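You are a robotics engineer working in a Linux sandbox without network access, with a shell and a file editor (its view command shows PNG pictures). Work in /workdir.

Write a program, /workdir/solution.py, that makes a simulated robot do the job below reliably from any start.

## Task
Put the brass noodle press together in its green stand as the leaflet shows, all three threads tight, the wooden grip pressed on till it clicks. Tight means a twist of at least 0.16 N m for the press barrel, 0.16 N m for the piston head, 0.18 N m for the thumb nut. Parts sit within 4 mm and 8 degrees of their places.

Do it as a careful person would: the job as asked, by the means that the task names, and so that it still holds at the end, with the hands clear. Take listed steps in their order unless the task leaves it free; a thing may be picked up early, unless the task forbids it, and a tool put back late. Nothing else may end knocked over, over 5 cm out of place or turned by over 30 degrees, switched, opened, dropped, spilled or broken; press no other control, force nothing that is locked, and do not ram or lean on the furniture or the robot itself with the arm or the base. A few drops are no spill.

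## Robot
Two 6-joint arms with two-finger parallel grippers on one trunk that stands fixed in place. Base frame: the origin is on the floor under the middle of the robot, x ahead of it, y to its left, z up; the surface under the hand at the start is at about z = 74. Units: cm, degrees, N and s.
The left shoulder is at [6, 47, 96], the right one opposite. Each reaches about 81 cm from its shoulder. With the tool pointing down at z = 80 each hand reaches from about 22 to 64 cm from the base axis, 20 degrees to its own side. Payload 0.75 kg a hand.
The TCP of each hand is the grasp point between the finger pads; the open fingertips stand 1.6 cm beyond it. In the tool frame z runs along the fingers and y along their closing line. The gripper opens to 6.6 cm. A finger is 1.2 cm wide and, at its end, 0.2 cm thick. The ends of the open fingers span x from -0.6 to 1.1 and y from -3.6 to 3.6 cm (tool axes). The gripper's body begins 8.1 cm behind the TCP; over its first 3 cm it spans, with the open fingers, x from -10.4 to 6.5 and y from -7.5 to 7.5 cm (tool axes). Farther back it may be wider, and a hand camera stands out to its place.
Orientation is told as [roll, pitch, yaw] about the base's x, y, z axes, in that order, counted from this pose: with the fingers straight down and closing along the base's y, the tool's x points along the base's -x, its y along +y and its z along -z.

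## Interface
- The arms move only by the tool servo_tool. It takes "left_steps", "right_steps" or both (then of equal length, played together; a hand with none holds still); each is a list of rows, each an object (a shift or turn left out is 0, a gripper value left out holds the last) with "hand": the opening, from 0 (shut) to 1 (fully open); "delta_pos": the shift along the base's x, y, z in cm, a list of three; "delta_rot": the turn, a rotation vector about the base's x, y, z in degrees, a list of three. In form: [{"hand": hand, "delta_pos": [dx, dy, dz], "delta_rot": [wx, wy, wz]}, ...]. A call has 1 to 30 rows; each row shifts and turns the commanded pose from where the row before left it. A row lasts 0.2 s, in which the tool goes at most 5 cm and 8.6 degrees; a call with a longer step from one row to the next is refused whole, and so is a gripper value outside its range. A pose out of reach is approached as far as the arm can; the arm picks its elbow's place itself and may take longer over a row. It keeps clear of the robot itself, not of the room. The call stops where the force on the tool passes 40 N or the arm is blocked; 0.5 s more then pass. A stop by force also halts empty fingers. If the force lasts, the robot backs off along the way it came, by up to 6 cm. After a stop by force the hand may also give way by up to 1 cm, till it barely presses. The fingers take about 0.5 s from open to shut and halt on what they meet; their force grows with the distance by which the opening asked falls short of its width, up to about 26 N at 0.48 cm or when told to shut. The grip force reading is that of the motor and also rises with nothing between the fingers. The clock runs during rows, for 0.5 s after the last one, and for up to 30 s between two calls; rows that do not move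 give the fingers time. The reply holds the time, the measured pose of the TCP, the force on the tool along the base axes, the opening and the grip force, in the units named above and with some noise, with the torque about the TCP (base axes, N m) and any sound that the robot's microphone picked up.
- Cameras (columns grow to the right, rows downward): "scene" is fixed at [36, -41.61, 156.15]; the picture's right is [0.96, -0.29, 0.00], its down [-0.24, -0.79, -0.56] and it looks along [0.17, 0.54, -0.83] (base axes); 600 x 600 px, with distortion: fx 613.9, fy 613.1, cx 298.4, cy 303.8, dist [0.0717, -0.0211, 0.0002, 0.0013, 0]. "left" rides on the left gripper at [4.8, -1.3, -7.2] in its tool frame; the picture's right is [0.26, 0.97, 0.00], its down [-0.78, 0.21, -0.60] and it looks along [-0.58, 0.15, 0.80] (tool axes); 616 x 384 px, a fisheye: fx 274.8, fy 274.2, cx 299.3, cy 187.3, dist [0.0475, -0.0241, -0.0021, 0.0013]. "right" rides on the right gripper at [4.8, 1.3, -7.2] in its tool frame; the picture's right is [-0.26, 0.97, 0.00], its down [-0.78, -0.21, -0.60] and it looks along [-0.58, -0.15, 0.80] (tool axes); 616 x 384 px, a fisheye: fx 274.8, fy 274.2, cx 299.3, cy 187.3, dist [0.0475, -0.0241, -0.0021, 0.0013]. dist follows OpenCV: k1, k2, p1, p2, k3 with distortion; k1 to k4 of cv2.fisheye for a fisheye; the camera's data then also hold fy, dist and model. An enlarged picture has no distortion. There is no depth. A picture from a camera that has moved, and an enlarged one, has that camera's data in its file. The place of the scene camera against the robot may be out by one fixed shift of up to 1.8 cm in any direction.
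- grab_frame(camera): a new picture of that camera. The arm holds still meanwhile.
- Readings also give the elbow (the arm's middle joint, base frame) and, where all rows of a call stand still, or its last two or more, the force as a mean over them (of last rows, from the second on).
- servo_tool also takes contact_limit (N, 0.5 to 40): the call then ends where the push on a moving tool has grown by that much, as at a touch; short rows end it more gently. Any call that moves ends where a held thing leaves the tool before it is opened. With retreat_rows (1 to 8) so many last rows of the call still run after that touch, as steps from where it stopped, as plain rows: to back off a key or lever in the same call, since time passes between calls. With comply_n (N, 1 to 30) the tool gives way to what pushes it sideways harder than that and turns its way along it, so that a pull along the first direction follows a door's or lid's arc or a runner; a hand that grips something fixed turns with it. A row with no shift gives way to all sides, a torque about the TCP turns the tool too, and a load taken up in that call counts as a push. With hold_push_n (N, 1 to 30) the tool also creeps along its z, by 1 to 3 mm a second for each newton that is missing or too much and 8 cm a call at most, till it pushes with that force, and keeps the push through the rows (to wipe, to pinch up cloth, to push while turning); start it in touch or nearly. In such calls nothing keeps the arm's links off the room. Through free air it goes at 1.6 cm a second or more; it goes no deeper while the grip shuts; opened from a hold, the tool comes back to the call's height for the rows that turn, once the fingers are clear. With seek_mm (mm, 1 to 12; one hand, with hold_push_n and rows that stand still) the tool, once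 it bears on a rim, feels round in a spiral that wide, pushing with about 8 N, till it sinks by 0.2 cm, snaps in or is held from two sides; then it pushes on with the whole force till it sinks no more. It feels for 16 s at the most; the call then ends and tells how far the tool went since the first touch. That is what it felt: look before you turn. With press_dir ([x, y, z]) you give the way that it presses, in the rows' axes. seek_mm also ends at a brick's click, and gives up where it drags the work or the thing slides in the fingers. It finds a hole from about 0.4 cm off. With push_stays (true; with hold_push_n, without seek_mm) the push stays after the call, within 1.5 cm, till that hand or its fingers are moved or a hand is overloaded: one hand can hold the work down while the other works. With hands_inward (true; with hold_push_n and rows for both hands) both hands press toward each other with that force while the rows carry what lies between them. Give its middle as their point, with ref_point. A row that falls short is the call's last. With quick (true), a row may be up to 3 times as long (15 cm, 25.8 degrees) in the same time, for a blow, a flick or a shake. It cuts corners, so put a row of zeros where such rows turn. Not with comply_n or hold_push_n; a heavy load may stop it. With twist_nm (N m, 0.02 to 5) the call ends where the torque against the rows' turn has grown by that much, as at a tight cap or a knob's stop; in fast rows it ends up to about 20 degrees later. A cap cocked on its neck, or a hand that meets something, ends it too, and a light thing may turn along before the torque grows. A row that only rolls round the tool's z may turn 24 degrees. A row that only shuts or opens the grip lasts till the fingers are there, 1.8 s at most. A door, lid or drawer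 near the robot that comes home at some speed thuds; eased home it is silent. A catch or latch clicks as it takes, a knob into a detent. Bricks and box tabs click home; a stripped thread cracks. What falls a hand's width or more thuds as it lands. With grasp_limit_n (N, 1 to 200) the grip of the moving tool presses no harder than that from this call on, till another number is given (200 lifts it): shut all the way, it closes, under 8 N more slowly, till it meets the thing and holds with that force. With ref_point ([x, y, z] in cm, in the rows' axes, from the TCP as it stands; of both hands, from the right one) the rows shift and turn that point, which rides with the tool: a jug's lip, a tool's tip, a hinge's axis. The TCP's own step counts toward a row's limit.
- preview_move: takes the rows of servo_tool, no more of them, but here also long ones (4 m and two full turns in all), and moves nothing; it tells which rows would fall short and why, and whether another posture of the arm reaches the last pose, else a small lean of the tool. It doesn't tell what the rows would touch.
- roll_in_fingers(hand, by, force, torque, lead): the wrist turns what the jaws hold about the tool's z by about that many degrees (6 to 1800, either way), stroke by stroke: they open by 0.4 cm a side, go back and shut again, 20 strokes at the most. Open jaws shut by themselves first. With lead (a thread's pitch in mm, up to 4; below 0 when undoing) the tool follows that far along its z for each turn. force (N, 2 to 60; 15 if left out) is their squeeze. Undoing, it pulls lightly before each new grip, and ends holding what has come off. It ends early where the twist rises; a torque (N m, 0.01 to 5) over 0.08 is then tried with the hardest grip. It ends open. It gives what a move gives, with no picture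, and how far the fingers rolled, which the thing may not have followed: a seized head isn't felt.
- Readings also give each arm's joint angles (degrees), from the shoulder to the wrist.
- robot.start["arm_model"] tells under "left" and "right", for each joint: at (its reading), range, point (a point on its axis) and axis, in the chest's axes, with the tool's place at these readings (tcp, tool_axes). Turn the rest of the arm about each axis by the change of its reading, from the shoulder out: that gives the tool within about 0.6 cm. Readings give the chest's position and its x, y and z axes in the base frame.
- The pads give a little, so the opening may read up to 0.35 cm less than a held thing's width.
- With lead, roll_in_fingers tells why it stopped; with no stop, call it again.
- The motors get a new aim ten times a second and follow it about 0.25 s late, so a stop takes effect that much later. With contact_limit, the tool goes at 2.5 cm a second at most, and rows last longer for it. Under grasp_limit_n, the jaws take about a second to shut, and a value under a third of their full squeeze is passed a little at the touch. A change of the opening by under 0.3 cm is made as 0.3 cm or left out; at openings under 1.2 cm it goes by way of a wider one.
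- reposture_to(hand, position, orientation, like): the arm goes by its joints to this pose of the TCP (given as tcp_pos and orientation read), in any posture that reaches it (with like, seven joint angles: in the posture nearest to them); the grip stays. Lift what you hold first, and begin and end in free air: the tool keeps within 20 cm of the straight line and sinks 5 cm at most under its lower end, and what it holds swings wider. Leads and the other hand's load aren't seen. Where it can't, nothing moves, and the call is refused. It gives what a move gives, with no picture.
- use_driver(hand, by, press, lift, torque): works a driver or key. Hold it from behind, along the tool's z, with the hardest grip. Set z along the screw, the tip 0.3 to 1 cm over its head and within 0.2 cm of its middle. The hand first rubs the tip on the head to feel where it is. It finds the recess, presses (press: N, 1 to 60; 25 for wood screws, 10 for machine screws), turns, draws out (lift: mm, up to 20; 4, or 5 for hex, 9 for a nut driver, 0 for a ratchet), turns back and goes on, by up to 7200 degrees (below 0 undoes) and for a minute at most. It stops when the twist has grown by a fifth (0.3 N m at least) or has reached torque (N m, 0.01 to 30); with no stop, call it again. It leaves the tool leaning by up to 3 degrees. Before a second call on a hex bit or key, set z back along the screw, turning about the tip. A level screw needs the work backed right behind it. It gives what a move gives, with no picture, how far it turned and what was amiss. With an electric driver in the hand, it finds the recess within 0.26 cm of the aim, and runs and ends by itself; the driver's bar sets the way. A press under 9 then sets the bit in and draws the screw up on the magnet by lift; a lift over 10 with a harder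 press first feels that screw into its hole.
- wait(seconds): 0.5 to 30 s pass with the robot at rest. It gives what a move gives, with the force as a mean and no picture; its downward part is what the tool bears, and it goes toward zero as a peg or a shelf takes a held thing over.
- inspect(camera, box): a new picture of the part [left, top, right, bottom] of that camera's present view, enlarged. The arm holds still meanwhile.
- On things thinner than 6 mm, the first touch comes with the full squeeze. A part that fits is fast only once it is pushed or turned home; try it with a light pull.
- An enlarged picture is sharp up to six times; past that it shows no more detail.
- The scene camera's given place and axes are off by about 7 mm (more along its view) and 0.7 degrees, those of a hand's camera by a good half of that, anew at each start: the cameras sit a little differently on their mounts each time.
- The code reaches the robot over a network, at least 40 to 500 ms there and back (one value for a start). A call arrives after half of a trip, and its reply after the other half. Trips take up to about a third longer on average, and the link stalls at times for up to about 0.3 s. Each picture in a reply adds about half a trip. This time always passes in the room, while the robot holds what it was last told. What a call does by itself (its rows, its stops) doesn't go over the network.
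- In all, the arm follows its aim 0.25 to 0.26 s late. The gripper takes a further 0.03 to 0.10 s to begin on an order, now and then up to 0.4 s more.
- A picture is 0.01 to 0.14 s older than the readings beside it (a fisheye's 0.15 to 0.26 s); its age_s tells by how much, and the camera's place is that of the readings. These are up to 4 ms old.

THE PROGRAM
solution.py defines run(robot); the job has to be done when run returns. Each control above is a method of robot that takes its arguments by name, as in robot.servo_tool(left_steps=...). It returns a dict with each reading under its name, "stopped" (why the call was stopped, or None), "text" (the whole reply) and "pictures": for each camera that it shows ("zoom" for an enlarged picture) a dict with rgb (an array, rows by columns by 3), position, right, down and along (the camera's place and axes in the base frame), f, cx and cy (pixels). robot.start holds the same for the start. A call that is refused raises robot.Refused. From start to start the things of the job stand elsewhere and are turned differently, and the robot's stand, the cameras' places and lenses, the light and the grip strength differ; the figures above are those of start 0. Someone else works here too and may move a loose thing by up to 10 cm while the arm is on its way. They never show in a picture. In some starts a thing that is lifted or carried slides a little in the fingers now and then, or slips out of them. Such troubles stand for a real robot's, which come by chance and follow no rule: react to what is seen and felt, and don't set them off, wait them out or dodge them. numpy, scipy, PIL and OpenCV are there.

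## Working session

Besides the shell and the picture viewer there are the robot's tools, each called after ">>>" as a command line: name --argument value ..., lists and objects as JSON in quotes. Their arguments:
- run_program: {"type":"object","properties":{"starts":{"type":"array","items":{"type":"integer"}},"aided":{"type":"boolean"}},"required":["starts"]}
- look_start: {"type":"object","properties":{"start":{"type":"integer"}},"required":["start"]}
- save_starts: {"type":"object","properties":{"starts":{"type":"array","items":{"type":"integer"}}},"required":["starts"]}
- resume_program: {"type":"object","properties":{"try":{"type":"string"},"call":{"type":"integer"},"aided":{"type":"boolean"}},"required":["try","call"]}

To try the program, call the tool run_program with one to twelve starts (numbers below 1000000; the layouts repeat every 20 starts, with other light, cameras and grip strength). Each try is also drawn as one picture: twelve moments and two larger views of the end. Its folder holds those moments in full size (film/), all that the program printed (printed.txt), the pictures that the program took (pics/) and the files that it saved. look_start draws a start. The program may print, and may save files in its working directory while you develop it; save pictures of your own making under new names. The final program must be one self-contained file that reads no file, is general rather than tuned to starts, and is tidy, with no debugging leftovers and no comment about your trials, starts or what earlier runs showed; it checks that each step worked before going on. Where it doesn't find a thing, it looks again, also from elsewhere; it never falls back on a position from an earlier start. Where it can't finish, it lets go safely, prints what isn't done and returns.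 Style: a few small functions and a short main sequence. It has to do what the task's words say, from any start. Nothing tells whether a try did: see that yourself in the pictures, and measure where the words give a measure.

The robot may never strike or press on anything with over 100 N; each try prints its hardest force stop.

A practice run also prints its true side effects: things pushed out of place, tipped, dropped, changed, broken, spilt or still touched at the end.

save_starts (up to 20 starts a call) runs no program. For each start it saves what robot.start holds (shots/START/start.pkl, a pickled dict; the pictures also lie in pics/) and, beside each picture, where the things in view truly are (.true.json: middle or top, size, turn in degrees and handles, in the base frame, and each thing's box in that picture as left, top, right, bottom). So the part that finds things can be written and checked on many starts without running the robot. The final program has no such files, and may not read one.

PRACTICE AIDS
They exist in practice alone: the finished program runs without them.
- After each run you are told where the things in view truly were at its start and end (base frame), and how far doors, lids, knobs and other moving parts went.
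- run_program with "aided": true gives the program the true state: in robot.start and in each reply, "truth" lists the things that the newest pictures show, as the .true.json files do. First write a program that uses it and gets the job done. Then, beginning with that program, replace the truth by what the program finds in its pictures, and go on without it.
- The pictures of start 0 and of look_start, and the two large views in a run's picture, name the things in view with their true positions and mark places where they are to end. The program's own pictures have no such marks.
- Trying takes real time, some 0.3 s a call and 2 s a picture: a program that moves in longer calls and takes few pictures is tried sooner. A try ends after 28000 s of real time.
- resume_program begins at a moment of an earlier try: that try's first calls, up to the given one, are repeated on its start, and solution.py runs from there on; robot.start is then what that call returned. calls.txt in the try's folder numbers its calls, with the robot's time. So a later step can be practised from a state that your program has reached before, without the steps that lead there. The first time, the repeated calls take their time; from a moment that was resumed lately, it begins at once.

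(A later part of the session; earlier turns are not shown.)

```bash
cd /workdir; cat src/a_geo.py src/b_arm.py src/c_shapes.py
```

```text
"""Puts the noodle press together. Lengths are in cm, angles in degrees, poses are 4 x 4 matrices."""
from dataclasses import dataclass
from itertools import product

import cv2
import numpy as np
from numpy.linalg import inv, norm, solve
from scipy.optimize import least_squares
from scipy.spatial import ConvexHull
from scipy.spatial.transform import Rotation

UP = np.array([0.0, 0.0, 1.0])
DOWNWARD = np.diag([-1.0, 1.0, -1.0])
TABLE = 74.0


class Trouble(Exception):
    """A step could not be done."""


# ---------------------------------------------------------------- poses

def pose(place=(0, 0, 0), turn=(0, 0, 0)):
    T = np.eye(4)
    T[:3, :3], T[:3, 3] = cv2.Rodrigues(np.radians(np.array(turn, float)))[0], place
    return T


def turn_of(T):
    return Rotation.from_matrix(T[:3, :3]).as_rotvec(degrees=True)


def gap(A, B):
    """The shift and the turn, in the outer axes, that lead from pose A to pose B."""
    return np.r_[B[:3, 3] - A[:3, 3], turn_of(B @ inv(A))]


def moved(T, step):
    return pose(T[:3, 3] + step[:3], step[3:]) @ pose(-T[:3, 3]) @ T


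def raised(T, dz):
    return pose(UP * dz) @ T


def apply(T, points):
    return np.asarray(points) @ T[:3, :3].T + T[:3, 3]


def unit(v):
    return v / np.maximum(norm(v, axis=-1, keepdims=True), 1e-9)


def wrap(angle, period=360):
    return (angle + period / 2) % period - period / 2


def bearing(v):
    return np.degrees(np.arctan2(v[1], v[0]))


def tilt_of(T):
    return np.degrees(np.arccos(np.clip(T[2, 2], -1, 1)))


def leaning(point, lean, heading, back=0.0):
    """A hand pose whose fingers lean from plumb towards heading, with the TCP short of point by back."""
    return pose(point, UP * heading) @ pose(turn=(0, 180 - lean, 0)) @ pose((0, 0, -back))


# ---------------------------------------------------------------- the arms

class Arm:
    """One arm, steered in true coordinates: joint offsets, sag and joint friction are allowed for."""

    JOINTS = [0, 1, 3, 4, 5, 6]
    PLAY = np.array([0.2, 0.8, 0.5, 0.15, 0.2, 0.15])  # how far friction lets a joint trail its aim

    def __init__(self, robot, side):
        self.robot, self.side = robot, side
        model, chest = robot.start["arm_model"][side], np.array(robot.start["chest position"])
        self.rest = np.array(model["at"])[self.JOINTS]
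        self.points = np.array(model["point"])[self.JOINTS] + chest
        self.axes = unit(np.array(model["axis"])[self.JOINTS])
        self.tool = pose(model["tcp"] + chest, turn_of(np.array(model["tool_axes"]).T))
        self.offset = np.zeros(6)                       # true joint angles minus their readings
        self.sag = np.zeros(6)                          # aims minus readings, friction aside
        self.take(robot.start)
        self.aim = self.q
        self.camera = Camera(robot, side, self)

    def __getitem__(self, reading):
        return np.array(self.reply[f"{self.side}_{reading}"])

    def take(self, reply):
        self.reply = reply
        T = pose(self["tcp_pos"])
        T[:3, :3] = Rotation.from_euler("xyz", self["orientation"], degrees=True).as_matrix() @ DOWNWARD
        self.q = self.ik(T, self["joint angles"][self.JOINTS])

    @property
    def pose(self):
        return self.fk(self.q + self.offset)

    def fk(self, q, jacobian=False, along=0):
        T, axes, points = np.eye(4), [], []
        for axis, point, angle in zip(self.axes, self.points, q - self.rest):
            axes.append(T[:3, :3] @ axis)
            points.append(apply(T, point))
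            turn = pose(point, axis * angle)
            turn[:3, 3] = apply(turn, -point)
            T = T @ turn
        T = T @ self.tool @ pose((0, 0, along))
        return (T, np.c_[np.radians(np.cross(axes, T[:3, 3] - points)), axes].T) if jacobian else T

    def ik(self, T, q):
        q = np.array(q, float)
        for _ in range(30):
            now, J = self.fk(q, True)
            miss = gap(now, T)
            if norm(miss) < 1e-3:
                break
            step = solve(J.T @ J + 1e-4 * np.eye(6), J.T @ miss)
            q += step / max(1, np.abs(step).max() / 20)
            q[2] = max(q[2], 10)                        # the elbow stays up
        return q

    def facing(self, point):
        return bearing(point - self.points[1])

    def ease(self, T):
        """How many degrees a pose leaves to the nearest joint limit, a straight elbow or a straight wrist."""
        q = self.ik(T, [self.facing(apply(T, (0, 0, -20))) * self.axes[0, 2], 30, 80, 0, 45, 0])
        q = wrap(q if wrap(q[4]) > 0 else q * [1, 1, 1, 1, -1, 1] + [0, 0, 0, 180, 0, 180])
        return min(69 - q[1], q[2] - 20, 125 - abs(q[3]), q[4] - 10, 120 - q[4], 165 - abs(q[5]))

    def send(self, aims, hand=None, **options):
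        """Plays rows through the given joint aims; tells whether all of them ran."""
        poses, rows = [self.fk(q) for q in (self.aim, *aims)], []
        for step in map(gap, poses, poses[1:]):
            count = int(max(norm(step[:3]) / 4.8, norm(step[3:]) / 8.4)) + 1
            row = {"delta_pos": (step[:3] / count).tolist(), "delta_rot": (step[3:] / count).tolist()}
            rows += [row if hand is None else {**row, "hand": hand}] * count
        for first in range(0, len(rows), 30):
            self.take(self.robot.servo_tool(**{f"{self.side}_steps": rows[first:first + 30]}, **options))
            if self.reply["stopped"]:
                self.aim = self.q + self.sag
                return False
        self.aim = aims[-1]
        return True

    def follow(self, path, **options):
        """Goes through true poses, leading each joint by its friction."""
        q, aims, lead = self.q, [], self.aim - self.q - self.sag
        for A, B in zip((self.pose, *path), path):
            way = gap(A, B)
            count = int(max(norm(way[:3]) / 2.5, norm(way[3:]) / 6.5)) + 1
            for i in range(count):
                T = moved(A, way * (i + 1) / count)
                step = self.ik(T, q + self.offset) - self.offset - q
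                q, lead = q + step, np.clip(lead + 4 * step, -self.PLAY, self.PLAY)
                if norm(gap(self.fk(q + self.offset), T)) > 0.1:
                    raise Trouble(f"the {self.side} arm cannot reach {T[:3, 3].round()}")
                aims.append(q + self.sag + lead)
        return self.send(aims, **options)

    def go(self, *path):
        """A move through free air, which also shows how far the joints sag."""
        if not self.follow(path):
            raise Trouble(f"the {self.side} arm was stopped: {self.reply['stopped']}")
        self.sag = np.clip(self.sag, self.aim - self.q - self.PLAY, self.aim - self.q + self.PLAY)

    def shift(self, *shifts):
        """Aims at each of these shifts from the present aim in turn, without any turn of the hand."""
        if not self.send([self.ik(pose(shift) @ self.fk(self.aim), self.aim) for shift in shifts]):
            raise Trouble(f"the {self.side} arm was stopped: {self.reply['stopped']}")

    def miss(self, T, point):
        """What is missing for a point that rides with the hand to be where pose T puts it."""
        return point - apply(self.pose @ inv(T), point)

    def settle(self, T, point, within):
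        """Brings the hand to T. Each correction swings out and comes down anew, so that friction always acts alike."""
        if norm(gap(self.pose, T)[:3]) > 1 or norm(gap(self.pose, T)[3:]) > 1.5:
            self.go(raised(T, 1))
        for _ in range(7):
            miss = self.miss(T, point)
            if norm(miss[:2]) < within and abs(miss[2]) < 0.25:
                return
            wrist = self.fk(self.q, True, -20)[1][:3, :3]
            aside, out = wrist[:, 0] * 0.8, wrist @ (np.sign(solve(wrist, UP)) * (0, 3, 2.5))
            self.shift(*[miss + (out + aside) * k for k in (0.5, 1, 1)],
                       *[miss + out * k for k in (0.8, 0.6, 0.4, 0.25, 0.12, 0.05, 0)])

    def lower(self, T, point):
        """Sinks straight down to T in short steps; returns by how much something held the hand up."""
        spare = 1.2 - self.miss(T, point)[2]
        while (miss := self.miss(T, point))[2] < -0.07 and spare > 0:
            step = np.r_[miss[:2] * 0.5 * (norm(miss[:2]) > 0.08), np.clip(0.6 * miss[2], -0.7, -0.12)]
            self.shift(step / 3, step * 2 / 3, step)
            spare += step[2]
        return -miss[2]

    def grip(self, width):
        self.send([self.aim] * 2, hand=width / 6.6)
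        return float(self["opening"])


# ---------------------------------------------------------------- shapes

SPACING = 0.12


def line(a, b):
    """Points along a straight edge, each followed by the edge's direction."""
    count = int(norm(b - a) / SPACING + 0.5)
    return np.c_[a + np.outer((np.arange(count) + 0.5) / max(count, 1), b - a), np.tile(unit(b - a), (count, 1))]


class Lathe:
    """A turned body: an outline of (radius, height) pairs swept round an upright axis that stands at x."""

    def __init__(self, *outline, x=0.0, slot=0.0):
        self.outline, self.foot, self.slot = np.array(outline, float), np.array([x, 0, 0]), slot
        self.sides = np.roll(self.outline, -1, 0) - self.outline

    def edges(self, eye):
        eye, found = eye - self.foot, []
        for (r, z), side, last in zip(self.outline, self.sides, np.roll(self.sides, 1, 0)):
            angles = np.linspace(0, 2 * np.pi, int(2 * np.pi * r / SPACING), endpoint=False)
            out = np.c_[np.cos(angles), np.sin(angles), 0 * angles]
            before, after = (dz * (out @ eye - r) > dr * (eye[2] - z) for dr, dz in (last, side))
            shows = (before != after) | (before & (unit(side) @ unit(last) < 0.5))
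            found.append(np.c_[r * out + z * UP, -out[:, 1], out[:, 0], out[:, 2]][shows])
            cosine = (r + side[0] / side[1] * (eye[2] - z)) / norm(eye[:2]) if side[1] > 0 else 1
            for sign in (1, -1) if abs(cosine) < 1 else ():
                angle = np.arctan2(eye[1], eye[0]) + sign * np.arccos(cosine)
                plane = np.array([[np.cos(angle), np.sin(angle), 0], UP])
                found.append(line((r, z) @ plane, ((r, z) + side) @ plane))
        found = np.vstack(found)
        return found[np.abs(found[:, 1]) >= self.slot] + np.r_[self.foot, 0, 0, 0]

    def hides(self, eye, points):
        (x, y, z), (dx, dy, dz) = (points - self.foot).T, unit(eye - points).T
        (radius, base), (widening, rise) = self.outline.T[..., None], self.sides.T[..., None]
        rise = np.where(rise == 0, 1e-4, rise)
        r, dr = radius + widening / rise * (z - base), widening / rise * dz
        a, b, c = dx * dx + dy * dy - dr * dr, x * dx + y * dy - r * dr, x * x + y * y - r * r
        with np.errstate(all="ignore"):
            hits = (np.sqrt(b * b - a * c) * [[[1]], [[-1]]] - b) / a
            return ((hits > 0.05) & (np.abs((z + hits * dz - base) / rise - 0.5) <= 0.5)).any((0, 1))


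class Block:
    """A convex body round the given corners, grown by a rounded skin. Edges under shade are lost in its shadow."""

    def __init__(self, corners, skin=0.0, shade=-np.inf):
        self.hull, self.skin, self.shade = ConvexHull(list(corners)), skin, shade

    def edges(self, eye):
        hull, found = self.hull, [np.zeros((0, 6))]
        facing = hull.equations @ np.r_[eye, 1] > 0
        for face, corner in zip(*np.nonzero(facing[:, None] & ~facing[hull.neighbors])):
            a, b = hull.points[np.delete(hull.simplices[face], corner)]
            out = unit(np.cross(b - a, eye - a))
            out *= self.skin * np.sign(out @ (a - hull.points.mean(0)))
            found.append(line(a + out, b + out))
        found = np.vstack(found)
        return found[found[:, 2] > self.shade]

    def hides(self, eye, points):
        normals, offsets = self.hull.equations[:, :3], self.hull.equations[:, 3] - 0.6 * self.skin
        slope = unit(eye - points) @ normals.T + 1e-9
        crossing = -(points @ normals.T + offsets) / slope
        return np.where(slope > 0, crossing, np.inf).min(1) > np.where(slope < 0, crossing, 0).max(1)

    def distance(self, points):
        return (points @ self.hull.equations[:, :3].T + self.hull.equations[:, 3]).max(1) - self.skin


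def bar(xs, ys, zs, skin=0.0, shade=-np.inf):
    return Block(product(*[(low + skin, high - skin) for low, high in (xs, ys, zs)]), skin, shade)


def gripper(opening):
    """The fingers, the rail behind them, the camera and the housing opposite it, in the tool's axes."""
    sections = [((-0.45, 0.65), (0, 0.2), 1.6), ((-2.4, 2.1), (0.5, 2.4), -3.5), ((-3, 3), (0.7, 2.9), -6)]
    fingers = [Block(((x, side * (opening / 2 + y), z) for xs, ys, z in sections for x, y in product(xs, ys)), 0.1)
               for side in (1, -1)]
    return fingers + [bar((-2.9, 2.9), (-7.5, 7.5), (-20, -6.8)), bar((3, 6.6), (-2.6, 2.6), (-8.8, -6.4), 1),
                      bar((-10.4, 0), (-3, 3), (-14, -8.1))]


SHAPES = {
    "stand": [Lathe((3.08, 1.4), (3.69, 1.4), (3.69, 2.11), (3.08, 2.11), slot=0.8),
              bar((-6.98, 6.98), (-5.48, 5.48), (0.18, 1.4), 0.38, 0.7)],
    "barrel": [Lathe((2.36, 0), (2.48, 0), (2.48, 8.37), (2.36, 8.37))],
    "head": [Lathe((0, 0), (2.05, 0), (2.05, 0.61), (0.6, 0.61), (0.6, 1.62), (2.89, 1.62), (2.89, 2.84), (1.09, 2.99),
                   (0.95, 4.2), (0.6, 4.2), (0.6, 9.38), (1.2, 9.8), (1.2, 10.1), (0.5, 10.1), (0.5, 11.33),
                   (0.3, 11.63), (0.3, 12.73), (0.19, 12.9), (0, 12.9))],
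    "ring": [Lathe((2, 0), (2.88, 0), (2.88, 1.5), (2.62, 1.5), (2.62, 0.23), (2, 0.23)),
             bar((2.7, 3.97), (-0.43, 0.43), (0, 1.2), 0.08), bar((-3.97, -2.7), (-0.43, 0.43), (0, 1.2), 0.08)],
    "disc": [Lathe((0, 0), (2.4, 0), (2.4, 0.21), (0, 0.21))],
    "crank": [Lathe((0.53, 0), (1.13, 0), (1.13, 1.5), (0.53, 1.5)),
              bar((0.8, 6), (-0.6, 0.6), (0, 0.8), 0.1), bar((-6, -0.8), (-0.6, 0.6), (0, 0.8), 0.1),
              Lathe((0, 0.8), (0.4, 0.8), (0.4, 3.37), (0.28, 3.7), (0, 3.7), x=5.2),
              Lathe((0, 0.8), (0.58, 0.8), (0.77, 1.07), (0.8, 1.46), (0.5, 1.92), (0, 2), x=-5.2)],
    "grip": [Lathe((0, 0), (1.02, 0), (1.056, 2.99), (1.244, 3.58), (1.05, 4.19), (0, 4.4))],
    "nut": [Lathe((0, 0), (1.275, 0), (1.275, 1.2), (0.89, 1.6), (0.29, 1.77), (0, 1.78))],
    "washer": [Lathe((0.353, 0), (1.082, 0), (1.082, 0.3), (0.353, 0.3))],
    "block": [bar((-1.7, 1.7), (-0.4, 0.4), (0, 0.8), 0.05)],
}


class Thing:
    """A shape at a pose that is known to within doubt, a covariance of shifts and turns in its own axes."""

    def __init__(self, name, T, *spread):
        self.name, self.solids, self.hand = name, SHAPES[name], None
        self.pose, self.doubt = T, np.zeros((6, 6))
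        self.loosen(*spread)

    @property
    def pose(self):
        return self.hand.pose @ self.local if self.hand else self.local

    @pose.setter
    def pose(self, T):
        self.local = inv(self.hand.pose) @ T if self.hand else T

    @property
    def spread(self):
        return np.sqrt(self.doubt.diagonal()[:3].max())

    def ride(self, hand):
        self.origin = self.pose
        self.hand, self.pose = hand, self.origin

    def loosen(self, across, up, tilt, yaw=0.01):
        self.doubt = self.doubt + np.diag(np.square([across, across, up, tilt, tilt, yaw]))

    def outline(self, first=0):
        """Points all round the thing's solids from the given one on, in the base frame."""
        eyes = np.array([(90, 40, 70), (-90, -40, 70), (-40, 90, 70), (0.1, 0, 90)])
        edges = [solid.edges(eye)[::3] for solid in self.solids[first:] for eye in eyes]
        return apply(self.pose, np.vstack([np.zeros((0, 6)), *edges])[:, :3])
```

```bash
cd /workdir; cat src/d_see.py src/e_bench.py
```

```text
# ---------------------------------------------------------------- seeing

def camera_pose(picture):
    return pose(picture["position"], turn_of(np.array([picture[axis] for axis in ("right", "down", "along")]).T))


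def sample(image, pixels):
    pixels = np.float32(pixels)
    return cv2.remap(image, pixels[..., 0], pixels[..., 1], cv2.INTER_LINEAR)


class View:
    """An enlarged picture with its camera's true pose. Screens are (solid, pose) pairs that may hide things."""

    def __init__(self, picture, T, screens=()):
        self.pose, self.screens = T, list(screens)
        self.focal, self.centre = picture["f"], np.array([picture["cx"], picture["cy"]])
        self.image = cv2.GaussianBlur(np.float32(picture["rgb"]), (0, 0), 0.9)

    def pixels(self, points):
        seen = apply(inv(self.pose), points)
        return seen[..., :2] / np.maximum(seen[..., 2:], 0.1) * self.focal + self.centre

    def scale(self, T):
        """Pixels per cm at a pose."""
        return self.focal / max(apply(inv(self.pose), T[:3, 3])[2], 1)

    def inside(self, pixels, margin=3):
        return ((pixels > margin) & (pixels < np.array(self.image.shape[1::-1]) - margin - 1)).all(-1)

    def edges(self, solids, T, screens=()):
        """The edge points of solids at pose T that nothing hides, in their own axes, and their normals in the picture."""
        eye = self.pose[:3, 3]
        found = np.vstack([solid.edges(apply(inv(T), eye)) for solid in solids])
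        for solid, S in [(solid, T) for solid in solids] + list(screens):
            found = found[~solid.hides(apply(inv(S), eye), apply(inv(S) @ T, found[:, :3]))]
        along = self.pixels(apply(T, found[:, :3] + 0.01 * found[:, 3:])) - self.pixels(apply(T, found[:, :3]))
        return found[:, :3], unit(along[:, ::-1] * [1, -1])

    def grain(self, T, size=0.06):
        """For each pixel, how clearly an edge runs through it, as a vector at twice its angle; for things near T."""
        blur = max(1.2, size * self.scale(T))
        image = cv2.GaussianBlur(np.log(self.image + 25), (0, 0), blur)
        gx, gy = (cv2.Sobel(image, -1, *order) * blur / 8 for order in ((1, 0), (0, 1)))
        return np.dstack([(gx * gx - gy * gy).sum(2), (2 * gx * gy).sum(2)]) / ((gx * gx + gy * gy).sum(2) + 0.04 ** 2)[..., None]

    def agreement(self, grain, points, normals):
        """How well edge points (..., n, 3) agree with the picture: 1 at best, about 0 by chance."""
        wanted = np.c_[normals[:, 0] ** 2 - normals[:, 1] ** 2, 2 * normals.prod(1)]
        found = sample(grain, self.pixels(points).reshape(-1, len(normals), 2))
        return found.reshape(len(found), -1) @ wanted.ravel() / (len(normals) + 3)

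    def agrees(self, grain, solids, T):
        points, normals = self.edges(solids, T, self.screens)
        return self.agreement(grain, apply(T, points), normals)[0] if len(points) else 0.0

    def crossings(self, pixels, normals, reach):
        """Offsets and strengths of the picture's edges along the normals through the given pixels."""
        steps = np.arange(-reach - 2, reach + 3)
        rays = pixels[:, None] + steps[:, None] * normals[:, None]
        profile = np.mean([sample(self.image, rays + side * normals[:, None, ::-1] * [1, -1]) for side in (-2, 0, 2)], 0)
        slope = norm(profile[:, 2:] - profile[:, :-2], axis=2)
        left, middle, right = slope[:, :-2], slope[:, 1:-1], slope[:, 2:]
        peak = (middle > left) & (middle >= right) & self.inside(rays[:, 2:-2])
        contrast = (middle / (norm(profile[:, 2:-2], axis=2) + 40)) ** 2
        offsets = steps[2:-2] + peak * (left - right) / np.minimum(2 * (left + right) - 4 * middle, -1e-6)
        return offsets, peak * contrast / (contrast + 0.08 ** 2)


def search(view, grain, thing, solids):
    """The likely shift of a thing that brings its solids into best agreement with the picture: (agreement, pose)."""
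    T = thing.pose
    points, normals = view.edges(solids, T, view.screens)
    if len(points) < 20:
        return 0.0, T
    every = len(points) // 100 + 1
    doubt = T[:3, :3] @ thing.doubt[:3, :3] @ T[:3, :3].T
    sideways = np.linalg.svd([T[:3, 3] - view.pose[:3, 3]])[2][1:]
    spread = sideways @ doubt @ sideways.T
    reach = 3 * np.sqrt(np.diag(spread))
    step = max(2 / view.scale(T), 0.04, reach.max() / 35)
    grid = np.array(list(product(*[step * np.arange(-n, n + 1) for n in (reach // step)])))
    odds = (grid @ inv(spread) * grid).sum(1)
    shifts = grid[odds < 9] @ inv(spread) @ sideways @ doubt
    scores = view.agreement(grain, apply(T, points[::every]) + shifts[:, None], normals[::every])
    best = np.argmax(scores - 0.004 * odds[odds < 9])
    return scores[best], pose(shifts[best]) @ T


def refine(view, thing, T):
    """Draws a thing from pose T onto the picture's edges, weighed against what was known: (pose, doubt, match)."""
    scale, prior = view.scale(T), inv(thing.doubt)
    finest = np.hypot(0.9, 0.012 * scale)
    nudges = [pose(step[:3], step[3:]) for step in np.eye(6) * 1e-3]
    for blur in np.geomspace(2 * finest + (0.06 + 0.2 * thing.spread) * scale, finest, 8):
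        points, normals = view.edges(thing.solids, T, view.screens)
        pixels = view.pixels(apply(T, points))
        points, normals, pixels = (a[view.inside(pixels)] for a in (points, normals, pixels))
        if len(points) < 20:
            return T, thing.doubt, 0.0
        J = np.array([((view.pixels(apply(T @ N, points)) - pixels) * normals).sum(1) for N in nudges]).T * 1e3
        offsets, strengths = view.crossings(pixels, normals, int(3 * blur + 1))
        known, step = gap(np.eye(4), inv(T) @ thing.pose), np.zeros(6)
        for _ in range(5):
            shares = strengths * np.exp(-0.5 * ((offsets - (J @ step)[:, None]) / blur) ** 2)
            weights = 0.25 / blur ** 2 / (shares.sum(1) + 0.15)
            information = prior + J.T * weights * shares.sum(1) @ J
            step = solve(information, prior @ known + J.T * weights @ (shares * offsets).sum(1))
        T = T @ pose(step[:3], step[3:])
    return T, inv(information), shares.max(1).sum() / (len(points) + 10)


class Camera:
    """A camera, fixed or on an arm, with its true mount as far as that is known."""

    def __init__(self, robot, name, arm=None):
        self.robot, self.name, self.arm, self.lens = robot, name, arm, robot.start["pictures"][name]
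        self.given = (inv(arm.pose) if arm else np.eye(4)) @ camera_pose(self.lens)
        self.mount = self.given

    @property
    def pose(self):
        return self.arm.pose @ self.mount if self.arm else self.mount

    def box(self, points, margin):
        """A square part of the picture that shows the points with a margin in cm, as far as they are in view."""
        seen, size = apply(inv(self.pose), points), np.array(self.lens["rgb"].shape[1::-1])
        angles = np.arctan2(norm(seen[:, :2], axis=1), seen[:, 2])[:, None]
        radii = angles if self.lens["model"] == "fisheye" else np.tan(np.minimum(angles, 1.4))
        pixels = unit(seen[:, :2]) * radii * self.lens["f"] * (1 + 0.05 * angles ** 2) + (self.lens["cx"], self.lens["cy"])
        margin = margin * self.lens["f"] / norm(seen.mean(0))
        low, high = np.clip(pixels.min(0) - margin, 0, size), np.clip(pixels.max(0) + margin, 0, size)
        half = np.clip((high - low).max(), 80, size.min()) / 2
        middle = np.clip((low + high) / 2, half, size - half)
        return np.round([*(middle - half), *(middle + half)]).astype(int).tolist()

    def view(self, box):
        picture = self.robot.inspect(camera=self.name, box=box)["pictures"]["zoom"]
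        if not self.arm:
            return View(picture, self.pose)
        self.arm.q = self.arm.ik(camera_pose(picture) @ inv(self.given), self.arm.q)
        return View(picture, self.pose, [(finger, self.arm.pose) for finger in gripper(self.arm["opening"])[:2]])


# ---------------------------------------------------------------- finding things

class Bench:
    """The two arms, the fixed camera and all that is known of the things."""

    def __init__(self, robot):
        self.arms, self.scene = [Arm(robot, "left"), Arm(robot, "right")], Camera(robot, "scene")
        self.things, self.spots = {}, None

    def __getitem__(self, name):
        return self.things[name]

    def others(self, name):
        return [thing for thing in self.things.values() if thing.name != name]

    def ceiling(self):
        """The height of the tallest thing that stands on the bench, or may stand there."""
        tops = [thing.outline()[:, 2].max() for thing in self.things.values() if not thing.hand]
        return max(*tops, self["stand"].pose[2, 3] + 13)

    def look(self, camera, name, *slack):
        """Looks for a thing near where it is thought to be, allowing for slack; tells whether it is there."""
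        thing = self[name]
        thing.loosen(*slack)
        view = camera.view(camera.box(thing.outline(), 0.6 + 3 * thing.spread))
        view.screens += [(solid, other.pose) for other in self.others(name) for solid in other.solids]
        _, T = search(view, view.grain(thing.pose, 0.04 + 0.12 * thing.spread), thing, thing.solids)
        T, doubt, match = refine(view, thing, T)
        if match > 0.3:
            thing.pose, thing.doubt = T, doubt
        return match > 0.3


def best_turn(view, grain, solids, T):
    turns = [T @ pose(turn=UP * yaw) for yaw in range(0, 360 if len(solids) > 1 else 1, 3)]
    return max(turns, key=lambda S: view.agrees(grain, solids, S))


def find(name, sights):
    """The best fit for a shape at any turn, among sights of (view, its grain, places in it); None if none is good."""
    solids, fits = SHAPES[name], []
    guesses = [(*search(view, grain, Thing(name, pose(spot), 1.5, 0.1, 0.1), solids[:1]), view, grain)
               for view, grain, spots in sights for spot in spots]
    for _, T, view, grain in sorted(guesses, key=lambda guess: -guess[0])[:8]:
        thing = Thing(name, best_turn(view, grain, solids, T), 1, 0.6, 0.2, 3 if len(solids) > 1 else 0.01)
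        thing.pose, thing.doubt, _ = refine(view, thing, thing.pose)
        fits.append((view.agrees(grain, solids, thing.pose), thing))
    agreement, thing = max(fits, key=lambda fit: fit[0])
    return thing if agreement > 0.45 else None


def overhead(camera):
    """The table as seen by a camera, redrawn from above at 1 cm a pixel: (places, shares of red, green and blue)."""
    places = np.dstack(np.meshgrid(np.arange(20.0, 85), np.arange(-60.0, 61), TABLE + 1.5))
    view = camera.view(camera.box(places.reshape(-1, 3), 0))
    colours = sample(view.image, view.pixels(places))
    return places, colours / (colours.sum(2, keepdims=True) + 10)


def largest_patch(mask):
    mask = cv2.morphologyEx(np.uint8(mask), cv2.MORPH_OPEN, np.ones((4, 4)))
    count, labels = cv2.connectedComponents(mask)
    return (labels == max(range(1, count), key=lambda label: (labels == label).sum(), default=-1))


def find_stand(bench, camera):
    """Finds the green stand, and the places on and round the wooden board where the parts may be."""
    places, shares = overhead(camera)
    red, green, blue = np.moveaxis(shares, 2, 0)
    felt, wood = largest_patch(green - red > 0.05), largest_patch(red - blue > 0.13)
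    if not felt.any() or not wood.any():
        return False
    middle = places[felt].mean(0) - UP
    view = camera.view(camera.box(middle + np.vstack([np.eye(3), -np.eye(3)]), 13))
    stand = find("stand", [(view, view.grain(pose(middle)), [middle])])
    if stand:
        stand.pose = stand.pose @ pose(turn=UP * 180 * (stand.pose[1, 0] > 0))
        board = cv2.fillConvexPoly(np.zeros(wood.shape), cv2.convexHull(cv2.findNonZero(np.uint8(wood))), 1)
        bench.things["stand"], bench.spots = stand, places[::6, ::6][cv2.dilate(board, np.ones((9, 9)))[::6, ::6] > 0]
    return bool(stand)


def lookout(bench, arm, point, lean=10, swing=0, rise=0):
    """An easy hand pose, clear above all things and leaning at least so far, from which the camera sees point."""
    for lean in range(lean, 50, 4):
        T = leaning(point, lean, arm.facing(point) + swing) @ pose(-arm.camera.given[:3, 3])
        ray = T[:3, :3] @ (-0.22, 0, 1)
        T = pose(ray * (bench.ceiling() + 4 + rise - T[2, 3]) / ray[2]) @ T
        if arm.ease(T) > 18:
            break
    return T


def travel(bench, arm, T):
    """Takes a hand to pose T by way of a height at which it and its load clear all things."""
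    hanging = [arm.pose[2, 3] - thing.pose[2, 3] for thing in bench.things.values() if thing.hand is arm]
    height = bench.ceiling() + 1.5 + max([2, *hanging])
    arm.go(*[raised(S, max(height - S[2, 3], 0)) for S in (arm.pose, T)], T)


def park(bench, arm):
    side = np.sign(arm.points[1, 1])
    T = leaning((25, 32 * side, 97), 5, -40 * side)
    if norm(gap(arm.pose, T)[:3]) > 4:
        travel(bench, arm, T)


def take_turn(bench, arm):
    park(bench, bench.arms[arm is bench.arms[0]])
    return arm


def overlook(bench, point, rise=0):
    """Brings the nearer hand to where it looks down on point as steeply as it can; returns that arm."""
    arm = take_turn(bench, min(bench.arms, key=lambda arm: norm(point - arm.points[1])))
    travel(bench, arm, lookout(bench, arm, point, rise=rise))
    return arm


def sights(bench, by_hand):
    """Pictures of the board, piece by piece, from the fixed camera or from the hands."""
    for strip in np.array_split(bench.spots[np.argsort(bench.spots[:, 1])], 4):
        for spots in np.array_split(strip[np.argsort(strip[:, 0])], 2):
            spots, camera = np.c_[spots[:, :2], np.full(len(spots), bench["stand"].pose[2, 3])], bench.scene
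            if by_hand:
                camera = overlook(bench, spots.mean(0), 6).camera
            view = camera.view(camera.box(np.vstack([spots, spots + 8 * UP]), 6))
            yield view, view.grain(pose(spots.mean(0))), spots


def blank(view, grain, thing):
    """Wipes a known thing off a picture's grain, so that it is not taken for another."""
    for solid in thing.solids:
        edges = solid.edges(apply(inv(thing.pose), view.pose[:3, 3]))[:, :3]
        hull = cv2.convexHull(np.int32(view.pixels(apply(thing.pose, edges))))
        cv2.drawContours(grain, [hull], 0, (0, 0), cv2.FILLED)
        cv2.drawContours(grain, [hull], 0, (0, 0), int(0.3 * view.scale(thing.pose)) + 1)


def survey(bench, names, by_hand=False):
    """Looks over the whole board for the named parts, the plainest first."""
    for arm in () if by_hand else bench.arms:
        park(bench, arm)
    seen = list(sights(bench, by_hand))
    for name in [name for name in SHAPES if name in names]:
        for (view, grain, _), thing in product(seen, bench.others(name)):
            blank(view, grain, thing)
        if thing := find(name, seen):
            bench.things[name] = thing


# ---------------------------------------------------------------- calibration

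def calibrate(bench):
    """Finds the arms' joint offsets, the cameras' mounts and the stand's pose from views of the stand."""
    stand, shots, x = bench["stand"], [], np.zeros(28)
    rough = pose(stand.pose[:3, 3], UP * bearing(stand.pose[:, 0]))
    likely = np.r_[np.tile(np.repeat([2.5, 0.4, 0.4], [6, 3, 3]), 2), 1.2, 1.2, 1, 1.5]

    def misfit(x):
        for arm, own in zip(bench.arms, x[:24].reshape(2, 12)):
            arm.offset, arm.camera.mount = own[:6], pose(own[6:9], own[9:]) @ arm.camera.given
        stand.pose = rough @ pose(x[24:27], UP * x[27])
        errors = [gap(arm.fk(q + arm.offset) @ arm.camera.mount @ seen, stand.pose) for arm, q, seen in shots]
        return np.r_[np.ravel(errors / np.repeat([0.04, 0.15], 3)), x / likely]

    for arm in bench.arms:
        slack, count = (1.5, 1.5, 3, 3), len(shots)
        take_turn(bench, arm)
        for lean, swing, rise in [(18, 0, 12), (18, 0, 0), (22, 45, 0), (42, 50, 0), (40, 0, 10), (42, -50, 0), (22, -45, 0)]:
            travel(bench, arm, lookout(bench, arm, stand.pose[:3, 3], lean, swing, rise))
            if bench.look(arm.camera, "stand", *slack):
                shots.append((arm, arm.q, inv(arm.camera.pose) @ stand.pose))
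                x = least_squares(misfit, x, x_scale=likely, ftol=1e-2, method="lm").x
                misfit(x)
                slack = (0.8, 0.8, 2, 2)
        if len(shots) < count + 5:
            raise Trouble(f"the {arm.side} camera does not see the stand")
    bench.scene.mount = pose(stand.pose[:3, 3] - rough[:3, 3]) @ bench.scene.mount
```

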